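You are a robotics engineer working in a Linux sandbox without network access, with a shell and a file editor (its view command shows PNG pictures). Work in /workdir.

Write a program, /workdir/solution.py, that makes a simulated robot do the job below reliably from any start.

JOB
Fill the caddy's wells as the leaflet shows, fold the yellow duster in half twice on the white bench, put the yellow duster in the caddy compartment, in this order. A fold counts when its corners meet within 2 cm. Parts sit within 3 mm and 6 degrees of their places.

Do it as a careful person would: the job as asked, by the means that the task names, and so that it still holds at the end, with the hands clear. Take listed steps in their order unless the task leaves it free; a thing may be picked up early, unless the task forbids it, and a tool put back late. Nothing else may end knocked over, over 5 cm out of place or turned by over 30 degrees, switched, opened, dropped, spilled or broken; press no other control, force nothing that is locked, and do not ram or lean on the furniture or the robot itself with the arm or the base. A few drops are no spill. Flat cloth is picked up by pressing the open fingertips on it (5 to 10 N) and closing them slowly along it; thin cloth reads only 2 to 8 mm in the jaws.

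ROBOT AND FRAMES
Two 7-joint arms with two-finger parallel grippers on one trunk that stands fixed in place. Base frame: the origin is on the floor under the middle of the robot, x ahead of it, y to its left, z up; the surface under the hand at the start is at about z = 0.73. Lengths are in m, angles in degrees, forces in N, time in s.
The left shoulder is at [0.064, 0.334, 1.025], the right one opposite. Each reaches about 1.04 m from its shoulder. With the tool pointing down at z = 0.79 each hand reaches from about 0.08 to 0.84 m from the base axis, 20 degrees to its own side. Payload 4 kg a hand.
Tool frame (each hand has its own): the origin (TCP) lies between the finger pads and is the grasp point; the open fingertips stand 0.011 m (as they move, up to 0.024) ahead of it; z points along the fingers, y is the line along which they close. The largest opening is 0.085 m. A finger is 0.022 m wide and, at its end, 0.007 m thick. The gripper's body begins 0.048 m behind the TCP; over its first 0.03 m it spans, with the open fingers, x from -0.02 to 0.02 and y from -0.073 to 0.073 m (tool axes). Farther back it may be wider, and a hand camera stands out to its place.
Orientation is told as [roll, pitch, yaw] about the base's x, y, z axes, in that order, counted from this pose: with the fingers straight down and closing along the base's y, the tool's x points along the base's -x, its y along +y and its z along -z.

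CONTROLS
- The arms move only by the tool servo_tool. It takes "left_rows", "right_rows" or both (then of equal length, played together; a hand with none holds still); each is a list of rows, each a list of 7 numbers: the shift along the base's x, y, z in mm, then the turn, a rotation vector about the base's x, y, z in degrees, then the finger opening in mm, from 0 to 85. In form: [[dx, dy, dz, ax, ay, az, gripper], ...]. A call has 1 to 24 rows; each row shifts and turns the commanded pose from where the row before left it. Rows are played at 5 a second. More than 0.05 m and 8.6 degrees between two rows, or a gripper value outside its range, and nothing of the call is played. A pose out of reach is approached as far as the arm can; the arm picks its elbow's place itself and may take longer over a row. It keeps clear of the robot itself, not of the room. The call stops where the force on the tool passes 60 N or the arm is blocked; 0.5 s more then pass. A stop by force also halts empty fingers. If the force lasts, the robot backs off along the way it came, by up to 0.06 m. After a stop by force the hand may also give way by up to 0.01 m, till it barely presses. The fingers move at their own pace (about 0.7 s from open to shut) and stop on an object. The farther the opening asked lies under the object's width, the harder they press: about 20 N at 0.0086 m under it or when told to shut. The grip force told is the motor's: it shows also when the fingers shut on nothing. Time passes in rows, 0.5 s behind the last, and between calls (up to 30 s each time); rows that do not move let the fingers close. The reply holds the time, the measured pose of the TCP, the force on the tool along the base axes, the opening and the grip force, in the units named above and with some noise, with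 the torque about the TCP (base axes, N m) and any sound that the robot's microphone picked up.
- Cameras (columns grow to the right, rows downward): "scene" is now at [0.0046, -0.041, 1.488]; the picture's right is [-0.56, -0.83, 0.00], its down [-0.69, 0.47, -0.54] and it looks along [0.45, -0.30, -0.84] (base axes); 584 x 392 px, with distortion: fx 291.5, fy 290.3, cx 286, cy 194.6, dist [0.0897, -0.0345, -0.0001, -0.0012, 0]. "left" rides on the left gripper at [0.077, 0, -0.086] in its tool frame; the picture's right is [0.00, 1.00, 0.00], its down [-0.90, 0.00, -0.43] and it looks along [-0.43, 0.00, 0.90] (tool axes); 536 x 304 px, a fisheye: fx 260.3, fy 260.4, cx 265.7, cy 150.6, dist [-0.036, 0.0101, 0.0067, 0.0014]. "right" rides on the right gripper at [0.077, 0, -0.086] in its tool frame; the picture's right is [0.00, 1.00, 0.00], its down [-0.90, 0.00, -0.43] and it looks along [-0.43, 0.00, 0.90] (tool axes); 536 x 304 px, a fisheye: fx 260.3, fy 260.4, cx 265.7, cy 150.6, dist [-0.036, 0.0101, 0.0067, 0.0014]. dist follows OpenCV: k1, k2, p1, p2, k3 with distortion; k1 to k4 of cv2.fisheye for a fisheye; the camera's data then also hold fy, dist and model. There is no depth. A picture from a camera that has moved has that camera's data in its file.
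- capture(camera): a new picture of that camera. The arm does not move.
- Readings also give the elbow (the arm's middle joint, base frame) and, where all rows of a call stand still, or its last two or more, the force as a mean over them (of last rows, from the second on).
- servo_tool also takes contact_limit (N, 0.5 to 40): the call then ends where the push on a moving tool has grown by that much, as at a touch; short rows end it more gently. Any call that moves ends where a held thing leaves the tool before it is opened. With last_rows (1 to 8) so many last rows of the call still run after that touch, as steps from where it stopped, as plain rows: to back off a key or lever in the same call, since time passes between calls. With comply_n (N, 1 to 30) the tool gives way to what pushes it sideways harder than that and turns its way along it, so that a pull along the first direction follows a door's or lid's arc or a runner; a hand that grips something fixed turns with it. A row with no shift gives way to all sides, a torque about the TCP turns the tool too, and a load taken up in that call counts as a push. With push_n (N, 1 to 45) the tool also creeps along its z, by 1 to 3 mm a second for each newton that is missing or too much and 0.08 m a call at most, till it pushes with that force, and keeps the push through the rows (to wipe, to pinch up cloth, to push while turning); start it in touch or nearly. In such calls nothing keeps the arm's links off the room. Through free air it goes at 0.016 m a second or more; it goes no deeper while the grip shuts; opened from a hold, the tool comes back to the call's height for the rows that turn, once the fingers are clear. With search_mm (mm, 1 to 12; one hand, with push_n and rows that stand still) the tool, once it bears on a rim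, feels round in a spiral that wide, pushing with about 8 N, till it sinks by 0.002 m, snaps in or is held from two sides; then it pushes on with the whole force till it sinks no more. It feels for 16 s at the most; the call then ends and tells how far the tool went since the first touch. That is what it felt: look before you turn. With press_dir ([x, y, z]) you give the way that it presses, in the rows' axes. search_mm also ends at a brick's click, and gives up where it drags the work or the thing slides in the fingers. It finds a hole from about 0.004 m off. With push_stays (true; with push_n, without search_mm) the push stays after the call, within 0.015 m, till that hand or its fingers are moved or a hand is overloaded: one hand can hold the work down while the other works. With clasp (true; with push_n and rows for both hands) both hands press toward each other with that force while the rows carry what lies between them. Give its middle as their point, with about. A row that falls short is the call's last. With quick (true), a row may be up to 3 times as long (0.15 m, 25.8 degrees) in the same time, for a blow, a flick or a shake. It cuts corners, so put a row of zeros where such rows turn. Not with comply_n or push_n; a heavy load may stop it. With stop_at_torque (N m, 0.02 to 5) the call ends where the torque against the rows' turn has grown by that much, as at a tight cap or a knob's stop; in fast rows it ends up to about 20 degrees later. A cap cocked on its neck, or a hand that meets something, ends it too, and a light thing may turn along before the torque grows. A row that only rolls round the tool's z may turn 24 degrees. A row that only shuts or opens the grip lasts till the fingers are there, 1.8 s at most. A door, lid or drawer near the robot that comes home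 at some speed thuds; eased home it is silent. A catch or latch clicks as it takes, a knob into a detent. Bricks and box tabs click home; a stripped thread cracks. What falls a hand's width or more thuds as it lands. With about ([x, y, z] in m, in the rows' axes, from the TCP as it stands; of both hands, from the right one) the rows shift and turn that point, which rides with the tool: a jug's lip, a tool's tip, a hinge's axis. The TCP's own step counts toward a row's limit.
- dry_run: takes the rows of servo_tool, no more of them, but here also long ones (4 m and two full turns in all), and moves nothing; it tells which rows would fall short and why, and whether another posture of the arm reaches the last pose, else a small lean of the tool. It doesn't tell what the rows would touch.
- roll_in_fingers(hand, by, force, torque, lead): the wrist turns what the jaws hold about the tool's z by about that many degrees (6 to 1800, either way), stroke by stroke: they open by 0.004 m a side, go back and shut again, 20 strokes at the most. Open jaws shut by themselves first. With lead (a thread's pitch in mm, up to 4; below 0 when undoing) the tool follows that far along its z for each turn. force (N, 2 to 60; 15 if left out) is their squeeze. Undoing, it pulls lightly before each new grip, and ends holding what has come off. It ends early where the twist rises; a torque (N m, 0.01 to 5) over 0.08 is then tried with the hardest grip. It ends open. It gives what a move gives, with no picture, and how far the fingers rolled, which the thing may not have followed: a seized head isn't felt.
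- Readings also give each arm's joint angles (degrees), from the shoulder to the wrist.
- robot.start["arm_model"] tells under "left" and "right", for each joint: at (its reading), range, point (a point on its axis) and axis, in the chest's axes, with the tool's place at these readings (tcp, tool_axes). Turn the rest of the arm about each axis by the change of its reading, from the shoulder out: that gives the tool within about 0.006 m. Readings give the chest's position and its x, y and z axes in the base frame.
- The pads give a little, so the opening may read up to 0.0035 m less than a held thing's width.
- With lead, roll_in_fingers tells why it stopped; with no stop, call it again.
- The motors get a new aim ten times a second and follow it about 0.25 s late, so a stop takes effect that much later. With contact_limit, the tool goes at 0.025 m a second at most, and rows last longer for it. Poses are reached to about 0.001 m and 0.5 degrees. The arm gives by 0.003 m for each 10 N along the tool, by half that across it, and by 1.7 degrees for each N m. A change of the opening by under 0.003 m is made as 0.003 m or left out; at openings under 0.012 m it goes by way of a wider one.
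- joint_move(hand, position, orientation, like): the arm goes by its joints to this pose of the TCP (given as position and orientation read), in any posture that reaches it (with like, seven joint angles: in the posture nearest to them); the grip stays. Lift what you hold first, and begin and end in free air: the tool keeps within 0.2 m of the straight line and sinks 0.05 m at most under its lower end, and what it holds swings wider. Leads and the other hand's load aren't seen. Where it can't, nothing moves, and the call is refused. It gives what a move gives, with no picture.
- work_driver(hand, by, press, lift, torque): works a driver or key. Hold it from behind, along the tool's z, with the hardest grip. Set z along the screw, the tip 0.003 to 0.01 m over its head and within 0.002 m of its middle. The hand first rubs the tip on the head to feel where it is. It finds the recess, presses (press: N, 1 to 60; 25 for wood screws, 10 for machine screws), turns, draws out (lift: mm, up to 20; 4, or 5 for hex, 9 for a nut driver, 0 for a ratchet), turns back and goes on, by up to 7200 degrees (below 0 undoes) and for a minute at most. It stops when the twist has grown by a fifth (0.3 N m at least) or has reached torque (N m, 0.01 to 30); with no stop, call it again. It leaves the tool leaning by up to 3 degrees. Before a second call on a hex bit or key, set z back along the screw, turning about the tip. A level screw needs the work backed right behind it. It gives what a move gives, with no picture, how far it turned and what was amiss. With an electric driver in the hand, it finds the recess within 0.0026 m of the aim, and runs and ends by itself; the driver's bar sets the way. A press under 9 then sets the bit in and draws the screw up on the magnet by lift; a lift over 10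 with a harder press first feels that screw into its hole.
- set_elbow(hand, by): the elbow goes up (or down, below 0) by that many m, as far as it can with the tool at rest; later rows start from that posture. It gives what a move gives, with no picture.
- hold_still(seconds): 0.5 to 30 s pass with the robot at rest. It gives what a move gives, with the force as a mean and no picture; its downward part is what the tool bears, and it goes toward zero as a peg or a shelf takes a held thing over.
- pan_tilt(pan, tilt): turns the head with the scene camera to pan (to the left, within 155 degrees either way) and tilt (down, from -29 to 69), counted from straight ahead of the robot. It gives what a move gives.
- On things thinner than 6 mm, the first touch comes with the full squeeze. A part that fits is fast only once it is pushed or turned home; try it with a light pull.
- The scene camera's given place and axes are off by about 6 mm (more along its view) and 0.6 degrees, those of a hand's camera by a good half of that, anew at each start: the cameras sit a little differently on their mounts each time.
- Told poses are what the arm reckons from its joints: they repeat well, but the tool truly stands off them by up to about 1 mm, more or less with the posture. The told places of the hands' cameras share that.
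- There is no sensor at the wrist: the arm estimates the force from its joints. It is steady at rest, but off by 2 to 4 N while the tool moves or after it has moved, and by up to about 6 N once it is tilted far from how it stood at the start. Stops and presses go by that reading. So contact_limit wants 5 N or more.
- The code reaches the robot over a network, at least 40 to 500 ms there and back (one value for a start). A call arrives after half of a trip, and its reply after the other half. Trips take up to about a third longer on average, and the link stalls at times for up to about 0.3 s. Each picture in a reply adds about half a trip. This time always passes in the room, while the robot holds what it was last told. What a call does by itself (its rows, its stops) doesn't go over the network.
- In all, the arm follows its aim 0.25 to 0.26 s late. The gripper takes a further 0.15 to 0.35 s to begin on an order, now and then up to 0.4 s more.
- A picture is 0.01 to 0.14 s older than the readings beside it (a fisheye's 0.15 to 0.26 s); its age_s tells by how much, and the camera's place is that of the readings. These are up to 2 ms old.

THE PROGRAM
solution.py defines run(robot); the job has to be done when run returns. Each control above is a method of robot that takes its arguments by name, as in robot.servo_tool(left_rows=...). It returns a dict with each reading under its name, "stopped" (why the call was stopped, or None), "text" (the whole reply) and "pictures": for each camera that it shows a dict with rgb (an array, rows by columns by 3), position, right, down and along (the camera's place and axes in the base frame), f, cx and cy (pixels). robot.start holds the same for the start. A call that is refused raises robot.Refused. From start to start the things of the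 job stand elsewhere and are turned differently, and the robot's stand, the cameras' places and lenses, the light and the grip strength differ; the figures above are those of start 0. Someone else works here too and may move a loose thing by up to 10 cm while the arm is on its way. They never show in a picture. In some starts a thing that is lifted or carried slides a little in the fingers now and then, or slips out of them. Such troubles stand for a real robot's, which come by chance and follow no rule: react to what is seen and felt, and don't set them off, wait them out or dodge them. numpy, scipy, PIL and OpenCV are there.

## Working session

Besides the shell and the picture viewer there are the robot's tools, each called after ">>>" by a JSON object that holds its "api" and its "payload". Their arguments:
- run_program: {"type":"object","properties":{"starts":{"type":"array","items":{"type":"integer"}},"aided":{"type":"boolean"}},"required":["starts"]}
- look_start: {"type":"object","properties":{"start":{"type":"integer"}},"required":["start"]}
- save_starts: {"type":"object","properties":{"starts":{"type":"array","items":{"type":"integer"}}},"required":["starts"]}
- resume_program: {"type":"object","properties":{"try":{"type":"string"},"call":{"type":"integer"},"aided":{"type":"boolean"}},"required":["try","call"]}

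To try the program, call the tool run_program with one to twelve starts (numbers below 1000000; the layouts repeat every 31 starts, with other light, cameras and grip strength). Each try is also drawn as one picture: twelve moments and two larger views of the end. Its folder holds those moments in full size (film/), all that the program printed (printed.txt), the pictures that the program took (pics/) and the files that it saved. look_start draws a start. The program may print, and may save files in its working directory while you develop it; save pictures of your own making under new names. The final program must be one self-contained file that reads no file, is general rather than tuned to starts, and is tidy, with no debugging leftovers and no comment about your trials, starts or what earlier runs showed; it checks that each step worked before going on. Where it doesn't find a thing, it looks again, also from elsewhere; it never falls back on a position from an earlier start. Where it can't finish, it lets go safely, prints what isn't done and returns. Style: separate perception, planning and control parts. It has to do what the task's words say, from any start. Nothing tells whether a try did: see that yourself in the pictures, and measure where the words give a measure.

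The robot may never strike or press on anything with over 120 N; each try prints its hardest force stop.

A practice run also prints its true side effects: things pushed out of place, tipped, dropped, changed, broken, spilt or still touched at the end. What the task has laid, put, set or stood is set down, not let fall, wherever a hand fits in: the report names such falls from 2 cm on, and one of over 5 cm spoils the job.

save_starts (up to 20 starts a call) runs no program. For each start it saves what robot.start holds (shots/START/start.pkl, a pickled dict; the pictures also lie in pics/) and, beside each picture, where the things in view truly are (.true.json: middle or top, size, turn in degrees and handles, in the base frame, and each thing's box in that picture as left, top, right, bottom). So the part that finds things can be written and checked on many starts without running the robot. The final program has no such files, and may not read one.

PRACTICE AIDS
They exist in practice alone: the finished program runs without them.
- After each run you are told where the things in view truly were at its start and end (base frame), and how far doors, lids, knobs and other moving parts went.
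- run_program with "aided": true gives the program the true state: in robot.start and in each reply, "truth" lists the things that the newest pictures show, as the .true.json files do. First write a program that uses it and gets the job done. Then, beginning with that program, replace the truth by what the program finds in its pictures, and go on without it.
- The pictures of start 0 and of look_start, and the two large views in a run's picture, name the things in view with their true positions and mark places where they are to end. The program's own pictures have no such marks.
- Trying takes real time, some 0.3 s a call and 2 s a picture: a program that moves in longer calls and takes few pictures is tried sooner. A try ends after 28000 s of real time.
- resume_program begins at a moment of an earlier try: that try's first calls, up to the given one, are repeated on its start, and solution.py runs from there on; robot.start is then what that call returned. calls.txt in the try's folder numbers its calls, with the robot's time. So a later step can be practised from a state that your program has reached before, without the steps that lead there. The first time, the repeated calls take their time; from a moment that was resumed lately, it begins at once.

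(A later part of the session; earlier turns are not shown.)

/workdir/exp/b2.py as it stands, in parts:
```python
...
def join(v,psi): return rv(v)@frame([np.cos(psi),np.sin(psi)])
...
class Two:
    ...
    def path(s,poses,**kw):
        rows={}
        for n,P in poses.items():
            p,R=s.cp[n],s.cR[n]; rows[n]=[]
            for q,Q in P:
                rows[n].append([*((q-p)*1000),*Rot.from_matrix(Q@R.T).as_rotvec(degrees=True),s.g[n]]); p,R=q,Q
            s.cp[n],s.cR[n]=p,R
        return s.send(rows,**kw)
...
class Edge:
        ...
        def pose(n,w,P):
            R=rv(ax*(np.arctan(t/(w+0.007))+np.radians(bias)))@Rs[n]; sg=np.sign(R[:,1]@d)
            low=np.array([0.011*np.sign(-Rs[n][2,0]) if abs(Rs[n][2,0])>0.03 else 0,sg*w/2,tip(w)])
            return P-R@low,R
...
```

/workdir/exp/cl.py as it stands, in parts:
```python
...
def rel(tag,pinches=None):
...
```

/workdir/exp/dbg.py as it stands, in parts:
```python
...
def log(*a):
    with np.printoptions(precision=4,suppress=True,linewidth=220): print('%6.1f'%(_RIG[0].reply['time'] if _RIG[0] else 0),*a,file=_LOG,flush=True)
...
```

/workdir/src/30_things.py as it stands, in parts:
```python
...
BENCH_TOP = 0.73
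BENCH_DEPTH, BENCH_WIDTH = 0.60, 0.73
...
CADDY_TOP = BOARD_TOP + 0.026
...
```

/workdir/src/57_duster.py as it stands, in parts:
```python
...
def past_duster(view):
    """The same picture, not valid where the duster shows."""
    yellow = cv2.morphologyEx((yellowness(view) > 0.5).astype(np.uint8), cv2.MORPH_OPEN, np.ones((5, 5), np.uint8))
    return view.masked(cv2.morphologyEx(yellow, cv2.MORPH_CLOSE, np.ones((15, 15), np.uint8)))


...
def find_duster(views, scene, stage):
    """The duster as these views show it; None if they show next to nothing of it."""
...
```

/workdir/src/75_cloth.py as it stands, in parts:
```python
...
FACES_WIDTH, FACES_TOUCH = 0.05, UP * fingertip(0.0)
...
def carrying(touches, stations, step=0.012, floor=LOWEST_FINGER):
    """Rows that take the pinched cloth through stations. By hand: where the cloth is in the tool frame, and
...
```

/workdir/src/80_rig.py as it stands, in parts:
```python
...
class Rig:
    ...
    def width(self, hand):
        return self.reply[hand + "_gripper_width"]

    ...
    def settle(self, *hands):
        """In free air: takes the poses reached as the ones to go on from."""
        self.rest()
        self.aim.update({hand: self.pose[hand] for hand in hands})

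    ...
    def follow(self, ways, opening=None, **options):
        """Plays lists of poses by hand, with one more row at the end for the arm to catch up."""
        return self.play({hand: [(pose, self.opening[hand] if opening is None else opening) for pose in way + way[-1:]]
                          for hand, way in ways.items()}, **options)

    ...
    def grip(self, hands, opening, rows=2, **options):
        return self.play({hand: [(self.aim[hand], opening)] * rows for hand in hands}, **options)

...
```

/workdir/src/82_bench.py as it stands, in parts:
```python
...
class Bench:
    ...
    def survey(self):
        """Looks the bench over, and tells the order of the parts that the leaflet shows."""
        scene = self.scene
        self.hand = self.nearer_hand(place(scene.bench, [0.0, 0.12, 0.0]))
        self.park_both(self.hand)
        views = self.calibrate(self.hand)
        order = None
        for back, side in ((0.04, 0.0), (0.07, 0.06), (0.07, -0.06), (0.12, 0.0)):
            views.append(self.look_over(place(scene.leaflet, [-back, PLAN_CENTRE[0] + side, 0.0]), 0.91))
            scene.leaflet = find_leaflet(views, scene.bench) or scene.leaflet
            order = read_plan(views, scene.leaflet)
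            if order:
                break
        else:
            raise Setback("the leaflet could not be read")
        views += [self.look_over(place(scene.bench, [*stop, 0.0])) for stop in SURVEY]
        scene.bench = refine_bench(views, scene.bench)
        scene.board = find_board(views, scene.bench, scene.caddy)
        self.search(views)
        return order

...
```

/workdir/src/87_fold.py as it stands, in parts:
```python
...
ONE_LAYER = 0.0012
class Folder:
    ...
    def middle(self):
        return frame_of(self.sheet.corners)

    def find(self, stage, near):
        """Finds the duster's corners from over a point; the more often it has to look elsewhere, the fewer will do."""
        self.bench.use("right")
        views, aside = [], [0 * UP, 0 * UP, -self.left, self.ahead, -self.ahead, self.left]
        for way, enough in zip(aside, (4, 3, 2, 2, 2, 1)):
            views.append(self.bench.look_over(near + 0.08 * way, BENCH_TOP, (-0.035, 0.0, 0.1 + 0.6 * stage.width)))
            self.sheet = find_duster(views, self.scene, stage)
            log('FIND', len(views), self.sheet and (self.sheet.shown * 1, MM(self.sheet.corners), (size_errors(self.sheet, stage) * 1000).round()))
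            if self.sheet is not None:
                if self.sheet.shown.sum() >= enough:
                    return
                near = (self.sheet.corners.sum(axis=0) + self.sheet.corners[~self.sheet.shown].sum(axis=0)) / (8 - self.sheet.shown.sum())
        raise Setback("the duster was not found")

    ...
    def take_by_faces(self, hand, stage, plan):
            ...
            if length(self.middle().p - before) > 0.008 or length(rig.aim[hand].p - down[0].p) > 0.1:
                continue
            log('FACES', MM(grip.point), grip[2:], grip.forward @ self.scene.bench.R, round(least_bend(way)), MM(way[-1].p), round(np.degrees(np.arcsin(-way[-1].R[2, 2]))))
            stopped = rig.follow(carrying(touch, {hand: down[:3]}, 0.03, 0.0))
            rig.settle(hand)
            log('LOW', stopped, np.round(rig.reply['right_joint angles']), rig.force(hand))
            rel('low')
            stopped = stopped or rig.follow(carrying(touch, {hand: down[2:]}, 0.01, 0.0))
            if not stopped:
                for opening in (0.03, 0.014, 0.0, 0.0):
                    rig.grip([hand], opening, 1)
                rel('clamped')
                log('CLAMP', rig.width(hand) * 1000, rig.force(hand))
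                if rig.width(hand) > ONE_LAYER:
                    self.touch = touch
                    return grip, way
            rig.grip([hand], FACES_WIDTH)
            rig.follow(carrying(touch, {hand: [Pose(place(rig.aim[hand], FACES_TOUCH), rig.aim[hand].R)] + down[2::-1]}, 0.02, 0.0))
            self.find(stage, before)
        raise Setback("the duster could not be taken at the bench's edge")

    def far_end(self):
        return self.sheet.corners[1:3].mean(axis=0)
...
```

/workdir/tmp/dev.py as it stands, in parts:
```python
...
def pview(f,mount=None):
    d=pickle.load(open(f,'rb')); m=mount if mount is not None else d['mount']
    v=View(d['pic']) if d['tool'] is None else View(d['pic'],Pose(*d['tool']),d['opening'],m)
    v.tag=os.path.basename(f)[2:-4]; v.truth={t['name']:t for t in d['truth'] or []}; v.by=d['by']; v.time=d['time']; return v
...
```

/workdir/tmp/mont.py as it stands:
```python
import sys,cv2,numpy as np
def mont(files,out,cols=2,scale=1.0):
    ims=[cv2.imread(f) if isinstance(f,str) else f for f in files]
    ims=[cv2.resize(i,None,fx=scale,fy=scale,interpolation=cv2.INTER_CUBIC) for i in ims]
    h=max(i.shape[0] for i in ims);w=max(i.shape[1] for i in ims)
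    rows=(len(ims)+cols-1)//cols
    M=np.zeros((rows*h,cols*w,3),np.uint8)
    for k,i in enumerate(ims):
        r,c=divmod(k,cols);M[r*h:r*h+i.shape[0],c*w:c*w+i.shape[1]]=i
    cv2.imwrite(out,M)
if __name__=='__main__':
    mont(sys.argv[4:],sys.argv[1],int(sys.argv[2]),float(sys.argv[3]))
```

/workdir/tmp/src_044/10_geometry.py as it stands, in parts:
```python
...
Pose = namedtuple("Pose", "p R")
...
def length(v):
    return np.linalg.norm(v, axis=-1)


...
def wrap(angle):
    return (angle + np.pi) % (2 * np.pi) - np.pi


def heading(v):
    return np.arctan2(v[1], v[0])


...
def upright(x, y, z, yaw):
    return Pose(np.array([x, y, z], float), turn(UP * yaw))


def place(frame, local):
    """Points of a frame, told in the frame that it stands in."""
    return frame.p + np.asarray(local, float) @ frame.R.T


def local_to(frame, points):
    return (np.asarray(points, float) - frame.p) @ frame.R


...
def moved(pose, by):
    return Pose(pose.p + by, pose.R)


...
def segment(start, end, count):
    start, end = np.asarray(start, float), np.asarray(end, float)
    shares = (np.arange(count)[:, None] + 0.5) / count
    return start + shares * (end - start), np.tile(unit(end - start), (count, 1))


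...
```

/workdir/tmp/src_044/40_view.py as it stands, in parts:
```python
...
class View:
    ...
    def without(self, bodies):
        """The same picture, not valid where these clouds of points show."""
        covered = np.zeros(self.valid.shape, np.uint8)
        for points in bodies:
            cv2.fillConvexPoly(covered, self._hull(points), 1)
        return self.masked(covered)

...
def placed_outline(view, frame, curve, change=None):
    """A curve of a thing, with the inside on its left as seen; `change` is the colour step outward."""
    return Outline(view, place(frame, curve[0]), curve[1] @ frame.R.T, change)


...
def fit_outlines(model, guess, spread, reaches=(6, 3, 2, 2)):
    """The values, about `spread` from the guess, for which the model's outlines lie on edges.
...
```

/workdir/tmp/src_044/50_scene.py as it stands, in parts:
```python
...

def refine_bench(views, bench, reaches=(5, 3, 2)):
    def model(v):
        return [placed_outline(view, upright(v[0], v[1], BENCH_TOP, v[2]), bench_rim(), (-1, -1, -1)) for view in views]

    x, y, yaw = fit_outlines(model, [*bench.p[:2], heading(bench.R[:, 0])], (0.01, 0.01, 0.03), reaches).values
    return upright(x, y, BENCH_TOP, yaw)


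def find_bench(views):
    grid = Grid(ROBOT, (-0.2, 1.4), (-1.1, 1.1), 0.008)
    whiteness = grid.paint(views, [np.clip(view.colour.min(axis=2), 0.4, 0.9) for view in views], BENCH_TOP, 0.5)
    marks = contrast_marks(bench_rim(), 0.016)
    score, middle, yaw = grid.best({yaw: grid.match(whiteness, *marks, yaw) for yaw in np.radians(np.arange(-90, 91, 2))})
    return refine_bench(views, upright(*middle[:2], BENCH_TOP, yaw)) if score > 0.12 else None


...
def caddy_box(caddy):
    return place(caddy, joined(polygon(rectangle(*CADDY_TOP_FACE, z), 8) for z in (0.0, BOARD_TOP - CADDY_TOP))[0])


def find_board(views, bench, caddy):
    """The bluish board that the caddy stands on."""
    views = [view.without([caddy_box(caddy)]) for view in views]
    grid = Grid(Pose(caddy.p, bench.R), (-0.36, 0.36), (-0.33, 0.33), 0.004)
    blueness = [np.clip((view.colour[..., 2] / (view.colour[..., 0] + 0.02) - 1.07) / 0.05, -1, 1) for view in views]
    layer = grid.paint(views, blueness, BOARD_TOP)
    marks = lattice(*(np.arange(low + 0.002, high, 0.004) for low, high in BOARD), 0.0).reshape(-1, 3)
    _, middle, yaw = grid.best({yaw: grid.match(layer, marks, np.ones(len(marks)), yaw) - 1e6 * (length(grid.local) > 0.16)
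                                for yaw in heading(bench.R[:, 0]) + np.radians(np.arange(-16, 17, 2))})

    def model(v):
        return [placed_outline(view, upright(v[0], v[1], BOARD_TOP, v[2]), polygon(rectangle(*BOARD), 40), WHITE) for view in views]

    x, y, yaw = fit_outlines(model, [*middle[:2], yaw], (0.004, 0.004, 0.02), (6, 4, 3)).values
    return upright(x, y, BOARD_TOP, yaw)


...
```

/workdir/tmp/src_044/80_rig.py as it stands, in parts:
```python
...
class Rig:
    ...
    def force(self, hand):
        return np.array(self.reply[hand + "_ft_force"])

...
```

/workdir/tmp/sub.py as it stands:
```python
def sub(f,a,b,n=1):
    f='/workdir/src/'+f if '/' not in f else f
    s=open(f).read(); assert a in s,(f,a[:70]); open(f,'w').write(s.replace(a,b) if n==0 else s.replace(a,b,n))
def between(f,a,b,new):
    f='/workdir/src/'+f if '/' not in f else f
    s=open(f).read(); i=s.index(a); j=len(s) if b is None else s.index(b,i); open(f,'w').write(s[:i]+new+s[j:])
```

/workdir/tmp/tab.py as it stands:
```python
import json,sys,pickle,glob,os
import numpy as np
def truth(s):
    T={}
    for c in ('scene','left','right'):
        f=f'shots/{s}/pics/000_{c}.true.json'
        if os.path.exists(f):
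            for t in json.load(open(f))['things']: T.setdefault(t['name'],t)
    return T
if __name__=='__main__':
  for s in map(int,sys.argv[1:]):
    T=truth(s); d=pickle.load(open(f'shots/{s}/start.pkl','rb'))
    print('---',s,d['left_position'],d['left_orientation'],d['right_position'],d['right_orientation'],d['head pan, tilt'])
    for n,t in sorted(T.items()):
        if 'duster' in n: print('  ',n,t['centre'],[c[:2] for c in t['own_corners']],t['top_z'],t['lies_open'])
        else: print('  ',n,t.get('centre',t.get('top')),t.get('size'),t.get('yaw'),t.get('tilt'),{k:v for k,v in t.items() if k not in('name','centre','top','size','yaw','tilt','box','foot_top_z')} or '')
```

View /workdir/tmp/a.png

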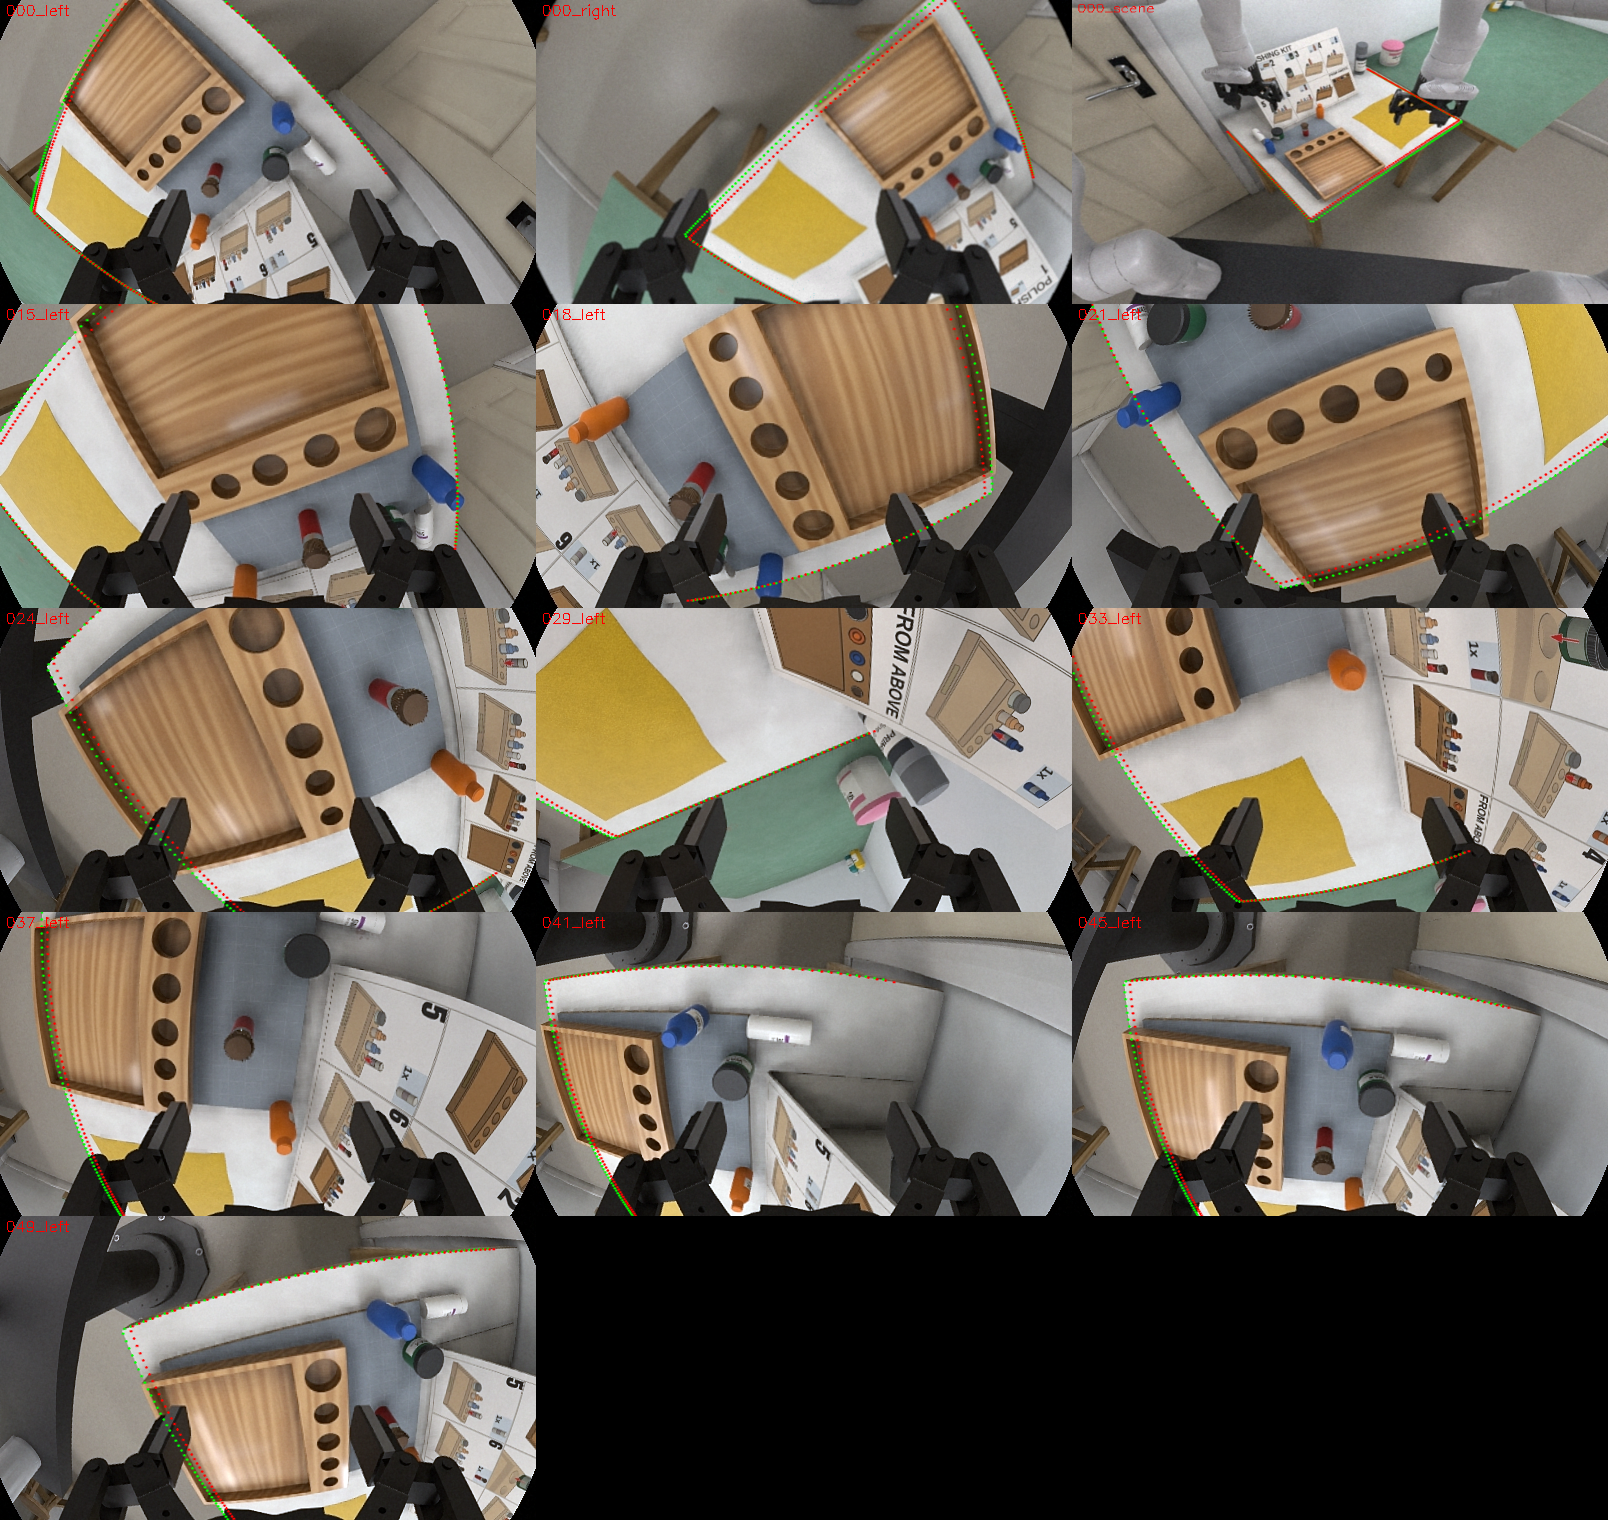

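```bash
cd /workdir; cat src/30_things.py; cat src/57_duster.py; ls runs | awk -F_ '{print $1}' | uniq -c | tail -20; for r in 040 041 042 043 044 045 046 047 048 049; do echo $r $(ls runs/${r}_*/v_*.pkl 2>/dev/null | wc -l); done; df -h /workdir | tail -1
```

```text
# --------------------------------------------------------------------------------------
# The things of the job. Each has a frame with x toward its back, y to its left and z up.
# Colours are told as shares of the bench's white.
# --------------------------------------------------------------------------------------

BENCH_TOP = 0.73
BENCH_DEPTH, BENCH_WIDTH = 0.60, 0.73
BOARD_TOP = BENCH_TOP + 0.009
BOARD = ((-0.165, 0.165), (-0.13, 0.13))

CADDY_TOP = BOARD_TOP + 0.026
CADDY_FLOOR = CADDY_TOP - 0.020
CADDY_SIDE = 0.24
CADDY_TOP_FACE = ((-0.12, 0.12), (-0.12, 0.12))
COMPARTMENT = ((-0.1121, 0.0606), (-0.1123, 0.1123))
Well = namedtuple("Well", "centre radius")
WELLS = [Well(np.array([0.0921, y, 0.0]), radius) for y, radius in
         ((0.090, 0.0208), (0.038, 0.0158), (-0.010, 0.0158), (-0.054, 0.0138), (-0.096, 0.0118))]
WELL_DEPTH = 0.018
WOOD = (0.80, 0.62, 0.44)

LEAFLET_WIDTH, LEAFLET_HEIGHT, LEAFLET_LEAN = 0.42, 0.30, np.radians(28)
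PLAN_SIDE, PLAN_CENTRE = 0.093, (-0.152, 0.067)
PLAN_BROWN = (0.60, 0.44, 0.29)

DUSTER_SIDE = 0.25
YELLOW = (0.88, 0.72, 0.23)

WHITE, CHARCOAL, STEEL, PURPLE = (0.9, 0.9, 0.9), (0.24, 0.24, 0.25), (0.62, 0.62, 0.6), (0.5, 0.33, 0.52)
ORANGE, BLUE, GREEN = (0.86, 0.45, 0.15), (0.22, 0.35, 0.62), (0.15, 0.29, 0.2)
RED, BRISTLE, SHADED_WHITE = (0.5, 0.15, 0.15), (0.4, 0.32, 0.26), (0.7, 0.68, 0.65)

# A part is round. Its frame stands on the middle of its foot, with the label toward -x.
# profile: (radius, height) from the foot up; bands: (up to this height, colour); label: (from, to, colour);
# waist: the height at which it is best taken when it lies.
Part = namedtuple("Part", "name profile bands label waist")
LABEL_ARC = np.radians(140)
BOTTLE = ((0.0137, 0.0), (0.015, 0.001), (0.015, 0.0526), (0.0137, 0.0558), (0.0086, 0.0621), (0.0084, 0.0753))
POT = ((0.0185, 0.0), (0.02, 0.001), (0.02, 0.0314), (0.0207, 0.0317), (0.0207, 0.0416), (0.0191, 0.0436))
TUBE = ((0.013, 0.0), (0.0133, 0.068))
BRUSH = ((0.0105, 0.0), (0.011, 0.040), (0.0102, 0.047), (0.0136, 0.0643), (0.011, 0.0692))
PARTS = (
    Part("green wax pot", POT, ((0.032, GREEN), (1.0, CHARCOAL)), (0.010, 0.0256, WHITE), 0.034),
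    Part("orange polish bottle", BOTTLE, ((1.0, ORANGE),), (0.022, 0.040, WHITE), 0.034),
    Part("blue polish bottle", BOTTLE, ((1.0, BLUE),), (0.022, 0.040, WHITE), 0.034),
    Part("white swab tube", TUBE, ((0.067, SHADED_WHITE), (1.0, WHITE)), (0.0425, 0.045, PURPLE), 0.038),
    Part("red buffing brush", BRUSH, ((0.039, RED), (0.047, STEEL), (1.0, BRISTLE)), None, 0.029),
)


def height_of(part):
    return part.profile[-1][1]


def radius_of(part, height=None):
    """The part's radius at a height, or else its largest."""
    radii, heights = np.transpose(part.profile)
    return radii.max() if height is None else np.interp(height, heights, radii, left=0.0, right=0.0)


def stub_of(part, depth=WELL_DEPTH):
    """What shows of a part that stands this deep in a well."""
    return part._replace(profile=((radius_of(part, depth), depth), *(ring for ring in part.profile if ring[1] > depth)))


def middle_of(part, pose):
    return place(pose, UP * height_of(part) / 2)


def is_white(part):
    return part.bands[-1][1] == WHITE


def colour_of(part, height):
    return next(colour for top, colour in part.bands if height <= top)


@functools.lru_cache(maxsize=None)
def part_skin(part, spacing=0.0025):
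    heights = np.linspace(part.profile[0][1], height_of(part), int(height_of(part) / spacing) + 1)
    rings = [(z, radius_of(part, z)) for z in heights]
    rings += [(z, r) for z in heights[[0, -1]] for r in np.arange(0, radius_of(part, z), spacing)]
    return np.concatenate([circle(UP * z, r, int(2 * np.pi * r / spacing) + 1)[0] for z, r in rings])


class Scene:
    """Where the things were last seen. `filled` lists the parts that stand in the wells, in the wells' order."""

    def __init__(self, bench, caddy, leaflet):
        self.bench, self.caddy, self.leaflet = bench, caddy, leaflet
        self.board = None
        self.parts, self.filled = {}, []

    def missing(self):
        return [part for part in PARTS if part not in self.parts]

    def empty_wells(self):
        return range(len(self.filled), len(WELLS))

    def seat(self, index):
        """The pose of a part that stands in this well."""
        return Pose(level(place(self.caddy, WELLS[index].centre), CADDY_TOP - WELL_DEPTH), self.caddy.R)

    def next_seat(self):
        return self.seat(len(self.filled))

    def move_caddy(self, caddy):
        self.caddy = caddy
        self.parts.update({part: self.seat(index) for index, part in enumerate(self.filled)})

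    def bodies(self, without=()):
        """Points on what shows of each part."""
        return [place(pose, part_skin(stub_of(part) if part in self.filled else part, 0.008))
                for part, pose in self.parts.items() if part not in without]

    def ground(self, points, margin=0.0):
        """The height of the bench, the board or the caddy at these points, or within a margin of them."""
        height = np.where(True if self.board is None else within(self.board, BOARD, points, margin), BOARD_TOP, BENCH_TOP)
        height = np.where(within(self.caddy, CADDY_TOP_FACE, points, margin), CADDY_TOP, height)
        return np.where(within(self.caddy, COMPARTMENT, points, -margin), CADDY_FLOOR, height)
# --------------------------------------------------------------------------------------
# Perception: the duster
# --------------------------------------------------------------------------------------

DIAGONALS = rectangle((-1.0, 1.0), (-1.0, 1.0))
# The duster at one stage of folding: its depth and width, and the height of its top.
Stage = namedtuple("Stage", "depth width top")
FLAT = Stage(DUSTER_SIDE, DUSTER_SIDE, BENCH_TOP + 0.001)
HALVED = Stage(DUSTER_SIDE, 0.124, BENCH_TOP + 0.002)
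QUARTERED = Stage(0.124, 0.124, BENCH_TOP + 0.004)
STOWED = QUARTERED._replace(top=CADDY_FLOOR + 0.004)
# corners: near right, far right, far left, near left; shown: which of them were in plain view, not inferred;
# area: which cells of the bench's grid are yellow (1), are not (0) or were not seen (nan).
Sheet = namedtuple("Sheet", "corners shown area")


def yellowness(view):
    return np.clip(likeness(view.colour, YELLOW, 0.9) * 3 - 0.25, 0, 1)


def past_duster(view):
    """The same picture, not valid where the duster shows."""
    yellow = cv2.morphologyEx((yellowness(view) > 0.5).astype(np.uint8), cv2.MORPH_OPEN, np.ones((5, 5), np.uint8))
    return view.masked(cv2.morphologyEx(yellow, cv2.MORPH_CLOSE, np.ones((15, 15), np.uint8)))


def bench_grid(scene):
    return Grid(scene.bench, (-0.34, 0.2), (-0.4, 0.4), 0.00125)


def yellow_area(views, scene, stage):
    """The largest yellow patch, seen from above."""
    hiding = scene.bodies() + [caddy_box(scene.caddy)] * (stage is not STOWED)
    yellow = bench_grid(scene).paint([view.without(hiding) for view in views], map(yellowness, views), stage.top, np.nan)
    patches = cv2.morphologyEx((yellow > 0.5).astype(np.uint8), cv2.MORPH_OPEN, np.ones((2, 2), np.uint8), anchor=(0, 0))
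    groups, _ = ndimage.label(cv2.dilate(patches, np.ones((21, 21), np.uint8)))
    largest = np.argmax(np.bincount((groups * patches).ravel(), minlength=2)[1:]) + 1
    return np.where(np.isnan(yellow), np.nan, ndimage.binary_fill_holes((groups == largest) & (yellow > 0.5)))


def corner_of(grid, area, direction, among=True):
    """The yellow that lies farthest in a direction, and whether all around it was seen."""
    reach = np.where((area == 1) & among, grid.points @ unit(direction), -np.inf)
    corner = grid.points[reach >= reach.max() - 0.0012].mean(axis=0) + 0.003 * unit(direction)
    return level(corner, BENCH_TOP), not np.isnan(area[length(grid.points - corner) < 0.008]).any()


def find_duster(views, scene, stage):
    """The duster as these views show it; None if they show next to nothing of it."""
    grid, area = bench_grid(scene), yellow_area(views, scene, stage)
    if np.nansum(area) * grid.cell ** 2 < 0.003:
        return None
    _, _, angle = cv2.minAreaRect(grid.local[area == 1][:, :2].astype(np.float32))
    axes = grid.frame.R @ turn(UP * wrap(4 * np.radians(angle)) / 4)
    corners, shown = map(np.array, zip(*(corner_of(grid, area, axes @ diagonal) for diagonal in DIAGONALS)))
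    if shown.sum() >= 2:
        model = DIAGONALS * [stage.depth / 2, stage.width / 2, 0.0]
        model, middle = model - model[shown].mean(axis=0), corners[shown].mean(axis=0)
        yaw = np.arctan2(np.cross(model, corners - middle)[shown, 2].sum(), np.sum((model * (corners - middle))[shown]))
        corners[~shown] = place(upright(*middle, yaw), model)[~shown]
    return Sheet(corners, shown, area)


def corner_near(view, scene, guess, direction):
    """The corner of the halved duster that points in a direction; the guess if the view doesn't show it near there."""
    grid, area = bench_grid(scene), yellow_area([view], scene, HALVED)
    near = length(level(grid.points - guess)) < 0.05
    if np.any(near & (area == 1)):
        corner, shown = corner_of(grid, area, direction, near)
        if shown and length(corner - guess) < 0.035:
            return corner
    return guess


def frame_of(corners):
    """The frame in the middle of four corners."""
    ahead, left = DIAGONALS.T[:2] @ corners
    return upright(*corners.mean(axis=0), heading(ahead + np.cross(left, UP)))


def lies_as_before(scene, sheet, before):
    """Whether the duster is where it was, in all of the bench's top that was seen both times."""
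    on_top = bench_grid(scene).local[..., 0] > 0.015 - BENCH_DEPTH / 2
    differ, common = (cv2.erode((cells & on_top).astype(np.uint8), np.ones((4, 4), np.uint8)).sum()
                      for cells in (abs(sheet.area - before.area) == 1, sheet.area + before.area == 2))
    return differ < 0.02 * common


def size_errors(sheet, stage):
    """By how much the right, far, left and near sides are longer than they should be."""
    return length(sheet.corners - np.roll(sheet.corners, -1, axis=0)) - [stage.depth, stage.width] * 2


def yellow_reach(view, starts, direction, most):
    """How far the yellow reaches from these points on the bench along a direction; nan if the view doesn't show it."""
    steps = np.arange(0, most, 0.0005)
    yellow, shown = view.sample(yellowness(view), starts[:, None] + steps[:, None] * direction)
    last = np.argmax(np.cumsum((yellow - 0.5) * shown, axis=1), axis=1)
    clear = [steps[k] for k, row in zip(last, shown) if 4 <= k < len(steps) - 5 and row[k - 4:k + 5].all()]
    return np.median(clear) if len(clear) > 1 else np.nan


def flanks(view, anchor, inward):
    """How far the duster reaches to either side of a pinch on its middle line."""
    starts = anchor + np.outer(np.linspace(-0.008, 0.012, 7), inward)
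    return np.array([0.06 + yellow_reach(view, starts + 0.06 * side, side, 0.09) for side in np.outer([1, -1], np.cross(inward, UP))])
     12 034
      6 035
      1 036
     12 037
     12 038
      1 039
      1 040
      1 041
      1 042
      1 043
     12 044
     12 045
     10 046
     12 047
      6 048
     10 049
     12 050
      1 051
      1 052
     12 053
040 2
041 2
042 2
043 2
044 751
045 887
046 407
047 0
048 478
049 791
/dev/vda        252G   11G   71G  13% /
```

```bash
cd /workdir; cat > tmp/b3.py <<'E'
from dev import *
import functools
def load(d):
    fs=sorted(glob.glob(f'runs/{d}/v_*.pkl')); D=[pickle.load(open(f,'rb')) for f in fs[:22]]
    T={}
    for x in D: T.update({t['name']:t for t in x['truth'] or []})
    if 'white bench' not in T: return None
    idx=[k for k,x in enumerate(D) if ('survey' in x['by'] or 'calibrate' in x['by']) and 'search' not in x['by']]
    last=[k for k in idx if 'survey' in D[k]['by'] and 'calibrate' not in D[k]['by']]
    if not last: return None
    idx=[k for k in idx if k<=last[-1]]
    mount=D[idx[-1]]['mount']
    return [pview(f) for f in fs[:3]],[pview(fs[k],mount) for k in idx],T
if __name__=='__main__':
  for d in sorted(sum([[os.path.basename(x) for x in glob.glob('runs/%s_*'%r)] for r in sys.argv[1:]],[])):
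    L=load(d)
    if not L: continue
    V,S,T=L; B=T['white bench']; tb=upright(*B['top'][:2],BENCH_TOP,np.radians(B['yaw']+90)); c=T['wooden caddy']; caddy=upright(*c['centre'][:2],CADDY_TOP,np.radians(c['yaw']+90))
    b0=find_bench(V); M=[v.without([caddy_box(caddy)]) for v in S]
    out=[]
    for b in (b0,refine_bench(S,b0),refine_bench(M,b0),refine_bench(M,b0,(16,10,6,3,2))):
        e=local_to(tb,place(b,[[-0.3,-0.1,0]]))[0,:2]*1000-[-300,-100]; out.append('%5.1f %5.1f %5.2f'%(*e,np.degrees(wrap(heading(b.R[:,0])-heading(tb.R[:,0])))))
    print(d,' | '.join(out),flush=True)
E
PYTHONPATH=tmp:$PYTHONPATH python3 tmp/b3.py 044 045 048 049 050 053
```

```text
044_start372 -17.3   0.3 -0.30 |  -5.7  -1.0  0.08 | -16.4  -1.1  0.08 |   1.7  -0.9  0.06
044_start375   0.7   2.7 -0.19 |  -0.2   0.1 -0.16 |  -0.1   0.1 -0.16 |  -0.1   0.1 -0.16
044_start376  -4.2  -0.8  0.14 |   1.9  -0.8 -0.06 |   1.9  -0.8 -0.06 |   1.9  -0.8 -0.06
044_start380   3.5   0.4 -0.14 |   4.2  -1.7  0.26 |   4.1  -1.7  0.26 |   4.1  -1.7  0.26
044_start382  -2.8   0.1  0.30 |   0.6  -1.3  0.03 |   0.6  -1.3  0.03 |   0.6  -1.3  0.03
044_start384   0.9  -2.9 -0.14 |   0.6   0.2 -0.21 |   0.7   0.2 -0.22 |   0.7   0.2 -0.22
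044_start386  -1.4   3.6  0.38 |   0.5  -0.1  0.02 |   0.6  -0.1  0.01 |   0.6  -0.1  0.01
044_start389  -5.6  -2.3  0.24 |  -1.0   0.6 -0.28 |  -0.7   0.8 -0.32 |  -0.7   0.8 -0.32
044_start395  12.0  -1.2  0.04 |   0.6   0.2 -0.12 |   0.7   0.3 -0.12 |   0.7   0.2 -0.12
044_start396   2.7   0.7 -0.04 |   2.8  -1.2  0.16 |   2.8  -1.2  0.16 |   2.8  -1.2  0.16
044_start397  -8.7  -4.0  0.06 |   1.5  -1.9  0.18 |   1.7  -1.9  0.18 |   1.7  -1.9  0.18
044_start402  -4.7   2.7 -0.40 |  -0.5  -0.5 -0.15 |  -0.4  -0.5 -0.16 |  -0.4  -0.5 -0.16
045_start435  -3.6  -9.3 -0.56 |   0.5   0.4 -0.28 |   0.5   0.4 -0.29 |   0.5   0.4 -0.29
045_start436   3.8  -9.3 -1.08 |  -0.4  -2.1  0.03 |   0.4  -2.3  0.10 |   0.1  -2.2  0.08
045_start439  -0.9   4.2  0.54 |   0.0  -1.5 -0.01 |   0.1  -1.5 -0.01 |   0.1  -1.5 -0.01
045_start440  -0.7   4.6 -0.18 |   1.8  -0.4  0.01 |   1.8  -0.3  0.00 |   1.8  -0.3  0.00
045_start441  -7.6   1.4 -0.09 |   1.7  -2.1  0.03 |   1.7  -2.1  0.03 |   1.7  -2.1  0.03
045_start447   3.1  -2.8  0.16 |   1.1  -0.9  0.16 |   1.1  -0.9  0.16 |   1.1  -0.9  0.16
045_start450   1.5  -5.4 -0.46 |   2.5  -0.8  0.26 |   2.2  -0.7  0.25 |   1.2  -0.4  0.15
045_start453   1.5   1.0  0.03 |   1.1  -1.5  0.24 |   1.1  -1.5  0.24 |   1.1  -1.5  0.24
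045_start454  -1.0   2.3 -0.05 |  -1.0   0.5 -0.29 |  -1.0   0.6 -0.30 |  -1.0   0.6 -0.30
045_start460  -4.1  12.8  0.30 |   2.4   8.9  0.45 |   2.5   9.1  0.39 |   2.3  -1.9  0.33
045_start461   4.6   4.7  0.09 |   0.4  -0.7  0.03 |   0.3  -0.8  0.04 |   0.3  -2.1  0.18
045_start462   3.8   7.1 -1.06 |   1.0  -1.4 -0.03 |   1.0  -1.4 -0.03 |   1.0  -1.4 -0.03
048_start603   2.9   5.6 -0.29 |   0.5  -1.2 -0.01 |   0.5  -1.2 -0.01 |   0.5  -1.2 -0.01
048_start612 -14.9   2.5 -0.39 |  -7.0  -1.3  0.00 | -15.3  -1.3  0.00 |   2.9  -1.2 -0.01
048_start613  -4.2  14.3 -0.46 |   2.4  11.0  0.24 |   2.4  10.9  0.25 |   2.6  -2.1  0.27
048_start614   8.7   9.2 -0.34 |   1.2  -1.8  0.18 |   1.1  -1.9  0.19 |   1.1  -1.9  0.20
048_start615  -1.8  -1.2  0.66 |   2.2  -2.5  0.22 |   2.4  -2.5  0.22 |   2.4  -2.5  0.22
048_start616   7.7  10.0 -0.28 |   2.0   2.7 -0.00 |   2.0   2.6  0.01 |   2.0  -0.9  0.02
049_start603   2.9   5.6 -0.29 |   0.5  -1.0 -0.03 |   0.5  -1.0 -0.04 |   0.5  -1.0 -0.04
049_start612 -14.9   2.5 -0.39 |  -5.9  -1.5  0.03 | -14.7  -1.4  0.02 |   3.4  -1.4  0.02
049_start617  -1.9  11.0  0.07 |   1.3   5.5 -0.33 |   1.2   5.4 -0.31 |   1.2   0.5 -0.32
049_start618  -2.7  -0.4  0.35 |   0.2  -1.7  0.14 |   0.2  -1.8  0.15 |   0.2  -1.8  0.15
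049_start619  -3.5   2.4 -0.22 |  -0.0   0.1 -0.06 |   0.0   0.2 -0.07 |  -0.0   0.2 -0.07
049_start620  -0.1   6.3 -0.40 |   0.6  -0.8 -0.08 |   0.7  -0.8 -0.09 |   0.7  -0.8 -0.09
049_start621   6.6   1.9  0.43 |  -0.3  -0.6 -0.16 |  -0.3  -0.6 -0.16 |  -0.3  -0.6 -0.16
049_start622   2.5  -6.6  0.28 |   3.6  -1.9  0.35 |   3.8  -1.9  0.35 |   3.8  -1.9  0.35
049_start623  -0.6   6.8 -0.09 |   0.1  -0.4 -0.03 |   0.2  -0.4 -0.03 |   0.2  -0.4 -0.03
049_start624   1.5  -0.2 -0.10 |   0.6   1.0 -0.27 |   0.7   0.9 -0.27 |   0.7   0.9 -0.26
050_start612 -14.9   2.5 -0.39 |  -7.3  -1.5  0.05 | -14.4  -1.6  0.06 |   3.3  -1.5  0.05
050_start625  -0.9   1.1 -0.31 |   1.6   0.7 -0.06 |   1.7   0.7 -0.06 |   1.7   0.7 -0.06
050_start626   1.5  -2.9  0.46 |   0.9   0.7 -0.35 |   0.9   0.8 -0.34 |   0.9   0.8 -0.34
050_start627  -1.7   6.4  0.14 |  -0.1  -1.1 -0.04 |   0.0   2.1 -0.02 |  -0.1  -1.1 -0.04
050_start628  -3.4  -3.3  0.21 |   3.1  -1.1  0.27 |   3.1  -1.1  0.27 |   3.1  -1.1  0.27
050_start629   9.1  -2.0  0.16 |   2.1  -1.4  0.03 |   2.2  -1.4  0.02 |   2.2  -1.4  0.02
050_start630   3.7  -8.3  0.07 |   0.8  -0.5 -0.01 |   0.8  -0.5 -0.01 |   0.8  -0.5 -0.01
050_start643   2.5   3.8  0.14 |   1.1   0.5 -0.10 |   1.3   0.5 -0.10 |   1.3   0.5 -0.10
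050_start644   0.3  -3.8 -0.12 |   0.8  -0.8 -0.21 |   0.8  -0.7 -0.22 |   0.8  -0.7 -0.22
050_start646   3.8   1.6 -0.32 |   1.9  -0.5  0.10 |   2.0  -0.4  0.09 |   2.0  -0.4  0.09
050_start647  11.2   2.8  0.30 |   2.2  -2.3  0.30 |   2.2  -2.3  0.29 |   2.2  -2.3  0.29
050_start652  -2.3  -2.0 -0.29 |   2.1  -2.9  0.28 |   2.1  -2.9  0.28 |   2.1  -2.9  0.28
053_start612 -14.9   2.5 -0.39 |  -7.8  -1.4  0.04 | -10.5  -1.4  0.04 |   3.2  -1.5  0.06
053_start626   1.5  -2.9  0.46 |   0.9   0.5 -0.33 |   0.9   0.4 -0.33 |   0.9   0.4 -0.32
053_start656  -3.1   3.6 -0.05 |  -0.8   2.5 -0.66 |  -0.8   2.5 -0.67 |  -0.8   2.5 -0.66
053_start660  14.4   3.4  0.06 |   1.3  -2.0 -0.01 |   1.3  -2.0 -0.01 |   1.3  -2.0 -0.01
053_start662  -0.7  -4.3  0.27 |   2.1  -1.8  0.23 |   2.2  -1.8  0.23 |   2.2  -1.8  0.23
053_start663   2.7  18.4  0.19 |   0.7  18.8 -0.07 |   0.7  19.3 -0.08 |   0.5  -0.6 -0.13
053_start664   1.4   5.5 -0.22 |   3.4  -1.3  0.43 |   3.4  -1.3  0.42 |   3.4  -1.3  0.42
053_start666   5.7   2.4  1.05 |   1.6  -2.0  0.15 |   1.5  -2.0  0.16 |   1.5  -2.0  0.16
053_start667   9.0  -0.8 -0.21 |  13.1  -0.5 -0.03 |   0.7  -0.6 -0.02 |   0.7  -0.6 -0.02
053_start669   1.9  11.7  0.20 |  -1.0  13.9 -0.44 |  -0.9  13.9 -0.44 |  -1.3   0.3 -0.54
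053_start670  14.2   2.7  0.08 |  11.9  -0.6  0.09 |   2.0  -0.7  0.11 |   2.0  -0.7  0.11
053_start671   9.1  -6.6  0.22 |   1.3  -0.2  0.06 |   1.4  -0.2  0.05 |   1.4  -0.2  0.05
```

```bash
cd /workdir; cat > tmp/b4.py <<'E'
from dev import *
for d in sorted(sum([[os.path.basename(x) for x in glob.glob('runs/%s_*'%r)] for r in sys.argv[1:]],[])):
    fs=sorted(glob.glob(f'runs/{d}/v_*.pkl')); T={}; groups=[]; 
    for f in fs:
        x=pickle.load(open(f,'rb')); T.update({t['name']:t for t in x['truth'] or []})
        if 'find' in x['by'] and 'rel' not in x['by']:
            n=int(os.path.basename(f)[2:5])
            if groups and n-groups[-1][-1][0]<=5: groups[-1].append((n,f))
            else: groups.append([(n,f)])
    B=T['white bench']; tb=upright(*B['top'][:2],BENCH_TOP,np.radians(B['yaw']+90)); c=T['wooden caddy']; caddy=upright(*c['centre'][:2],CADDY_TOP,np.radians(c['yaw']+90))
    out=[]
    for g in groups:
        M=[past_duster(pview(f)).without([caddy_box(caddy)]) for _,f in g]
        b0=moved(tb,tb.R[:,0]*0.003)
        b=refine_bench(M,b0,(8,5,3,2))
        e=local_to(tb,place(b,[[-0.3,-0.1,0]]))[0,:2]*1000-[-300,-100]; out.append('%4.1f'%e[0])
    print(d,' | '.join(out),flush=True)
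E
PYTHONPATH=tmp:$PYTHONPATH python3 tmp/b4.py 050 053
```

```text
050_start612  2.5 |  2.5 |  2.7 |  2.5 |  2.7 |  1.8
050_start625  0.6 |  0.8 |  0.7 |  0.7 |  0.6 |  0.7 |  1.6
050_start626 
050_start627  2.0 |  0.5 |  0.9 |  1.2 |  1.3 |  0.3
050_start628  2.3 |  2.2 |  2.3 |  2.2 |  1.1
050_start629  1.8 |  2.0 |  1.9
050_start630  1.0 |  1.3 |  1.1 |  1.0 |  1.1 | -0.1
050_start643  1.6 |  1.4 |  1.5 |  1.4 |  2.4
050_start644  1.9 |  2.3 |  1.9 |  2.1 |  2.3 |  0.8
050_start646  1.1 |  1.6 |  1.3 |  1.5 |  2.1 | -0.5
050_start647  0.9 |  0.9 |  0.3 |  0.3 |  0.1 | -0.0 |  2.9
050_start652  1.3 |  0.8 |  1.1 |  1.0 |  0.9 |  1.2 |  0.5 |  2.6
053_start612  2.6 |  2.5 |  2.5 |  2.6 |  2.8 |  1.8
053_start626  1.5 |  1.8 |  1.5 |  1.5 |  2.0 | -0.1
053_start656  1.8 |  1.7 |  1.7 |  1.6 |  1.7 |  1.8 |  1.0
053_start660  0.5 |  0.1 |  1.0 |  0.5 |  0.6 |  0.4 |  2.1
053_start662  2.6 |  0.2 |  1.4 |  1.4 |  1.3 |  1.3 |  2.8
053_start663  0.2 |  0.3 |  0.8 |  1.0 |  1.1 |  1.2 | -1.4
053_start664  0.3 |  0.8 |  0.7 |  0.5 |  0.9 |  0.6 |  1.3
053_start666  1.2 |  0.9 |  1.0 |  0.7 |  1.0 |  0.5 |  0.5 |  1.4
053_start667 -0.2 |  0.3 |  0.7 |  1.1
053_start669  2.2 |  1.8 |  1.8 |  1.4 |  2.4 | -0.2
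053_start670  2.5 |  2.2 |  1.5 |  1.9 |  2.1 |  2.0
053_start671  0.5 |  0.5 |  0.9 |  0.8 |  0.9 |  0.8 |  0.9
```

```bash
cd /workdir; cat tmp/sub.py; cat > tmp/e.py <<'E'
from sub import *
sub('src/50_scene.py','''def refine_bench(views, bench, reaches=(5, 3, 2)):''','''def refine_bench(views, bench, reaches):''')
sub('src/50_scene.py','''refine_bench(views, upright(*middle[:2], BENCH_TOP, yaw)) if''','''refine_bench(views, upright(*middle[:2], BENCH_TOP, yaw), (5, 3, 2)) if''')
sub('src/82_bench.py','''        scene.bench = refine_bench(views, scene.bench)
        scene.board = find_board(views, scene.bench, scene.caddy)
''','''        past_caddy = [view.without([caddy_box(scene.caddy)]) for view in views]
        scene.bench = refine_bench(past_caddy, scene.bench, (16, 10, 6, 3, 2))
        scene.board = find_board(past_caddy, scene.bench, scene.caddy)
''')
sub('src/50_scene.py','''    views = [view.without([caddy_box(caddy)]) for view in views]
''','')
sub('src/57_duster.py','''def bench_grid(scene):''','''def refine_near_edge(views, scene):
    """The bench's pose, shifted so that its near edge is where these views show it beside the duster."""
    views = [past_duster(view).without([caddy_box(scene.caddy)]) for view in views]
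    edge = segment(np.array([-BENCH_DEPTH / 2, 0.05, 0.0]), np.array([-BENCH_DEPTH / 2, -0.33, 0.0]), 76)

    def model(v):
        return [placed_outline(view, moved(scene.bench, v[0] * scene.bench.R[:, 0]), edge, (-1, -1, -1)) for view in views]

    fit = fit_outlines(model, [0.0], [0.005], (12, 8, 5, 3, 2))
    return moved(scene.bench, fit.values[0] * scene.bench.R[:, 0]) if fit.hits.sum() > 15 else scene.bench


def bench_grid(scene):''')
sub('src/87_fold.py','''            self.sheet = find_duster(views, self.scene, stage)
            log(''','''            self.scene.bench = refine_near_edge(views, self.scene)
            self.sheet = find_duster(views, self.scene, stage)
            log(''')
between('src/87_fold.py','''            if not stopped:
                for opening in (0.03''','''            self.find(stage, before)''','''            for opening in (0.03, 0.014, 0.0, 0.0):
                stopped = stopped or rig.grip([hand], opening, 1)
            pushed_back = length(rig.pose[hand].p - rig.aim[hand].p) > 0.006
            log('CLAMP', stopped, rig.width(hand) * 1000, rig.force(hand), length(rig.pose[hand].p - rig.aim[hand].p) * 1000)
            rel('clamped')
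            if not stopped and not pushed_back and rig.width(hand) > ONE_LAYER:
                self.touch = touch
                return grip, way
            rig.grip([hand], FACES_WIDTH)
            rig.settle(hand)
            rig.follow(carrying(touch, {hand: [Pose(place(rig.aim[hand], FACES_TOUCH), rig.aim[hand].R)] + down[2::-1]}, 0.02, 0.0))
            rig.settle(hand)
''')
E
PYTHONPATH=tmp python3 tmp/e.py; sed -n '/def take_by_faces/,/def far_end/p' src/87_fold.py; grep -n "def segment" -A6 src/10_geometry.py; grep -n "def rectangle" -A6 src/10_geometry.py
```

```text
def sub(f,a,b,n=1):
    f='/workdir/src/'+f if '/' not in f else f
    s=open(f).read(); assert a in s,(f,a[:70]); open(f,'w').write(s.replace(a,b) if n==0 else s.replace(a,b,n))
def between(f,a,b,new):
    f='/workdir/src/'+f if '/' not in f else f
    s=open(f).read(); i=s.index(a); j=len(s) if b is None else s.index(b,i); open(f,'w').write(s[:i]+new+s[j:])
    def take_by_faces(self, hand, stage, plan):
        """Takes the duster by its near side, and tells the grip and the way on from it.

        plan pairs the grips that fit with their ways on, the best first.
        """
        rig, touch = self.rig, {hand: FACES_TOUCH}
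        for _ in range(4):
            for grip, way in plan(self.draw_to_edge(stage)):
                down = way_in(grip)
                self.bench.travel(hand, leaned_into_reach(hand, down[0].p + UP * 0.06, down[0].R, FACES_TOUCH), FACES_WIDTH)
                rig.rearrange(hand)
                if rig.would_reach(carrying(touch, {hand: down + way}, floor=0.0)):
                    break
            else:
                raise Setback("there is no way to take the duster at the bench's edge")
            before = self.middle().p
            self.glance(stage, [hand])
            if length(self.middle().p - before) > 0.008 or length(rig.aim[hand].p - down[0].p) > 0.1:
                continue
            log('FACES', MM(grip.point), grip[2:], grip.forward @ self.scene.bench.R, round(least_bend(way)), MM(way[-1].p), round(np.degrees(np.arcsin(-way[-1].R[2, 2]))))
            stopped = rig.follow(carrying(touch, {hand: down[:3]}, 0.03, 0.0))
            rig.settle(hand)
            log('LOW', stopped, np.round(rig.reply['right_joint angles']), rig.force(hand))
            rel('low')
            stopped = stopped or rig.follow(carrying(touch, {hand: down[2:]}, 0.01, 0.0))
            for opening in (0.03, 0.014, 0.0, 0.0):
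                stopped = stopped or rig.grip([hand], opening, 1)
            pushed_back = length(rig.pose[hand].p - rig.aim[hand].p) > 0.006
            log('CLAMP', stopped, rig.width(hand) * 1000, rig.force(hand), length(rig.pose[hand].p - rig.aim[hand].p) * 1000)
            rel('clamped')
            if not stopped and not pushed_back and rig.width(hand) > ONE_LAYER:
                self.touch = touch
                return grip, way
            rig.grip([hand], FACES_WIDTH)
            rig.settle(hand)
            rig.follow(carrying(touch, {hand: [Pose(place(rig.aim[hand], FACES_TOUCH), rig.aim[hand].R)] + down[2::-1]}, 0.02, 0.0))
            rig.settle(hand)
            self.find(stage, before)
        raise Setback("the duster could not be taken at the bench's edge")

    def far_end(self):
80:def segment(start, end, count):
81-    start, end = np.asarray(start, float), np.asarray(end, float)
82-    shares = (np.arange(count)[:, None] + 0.5) / count
83-    return start + shares * (end - start), np.tile(unit(end - start), (count, 1))
84-
85-
86-def polygon(corners, count):
90:def rectangle(x_range, y_range, z=0.0):
91-    (x0, x1), (y0, y1) = x_range, y_range
92-    return np.array([[x0, y0, z], [x1, y0, z], [x1, y1, z], [x0, y1, z]])
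93-
94-
95-def within(frame, ranges, points, margin=0.0):
96-    """Which points lie over a rectangle of a frame, or within a margin of it."""
```

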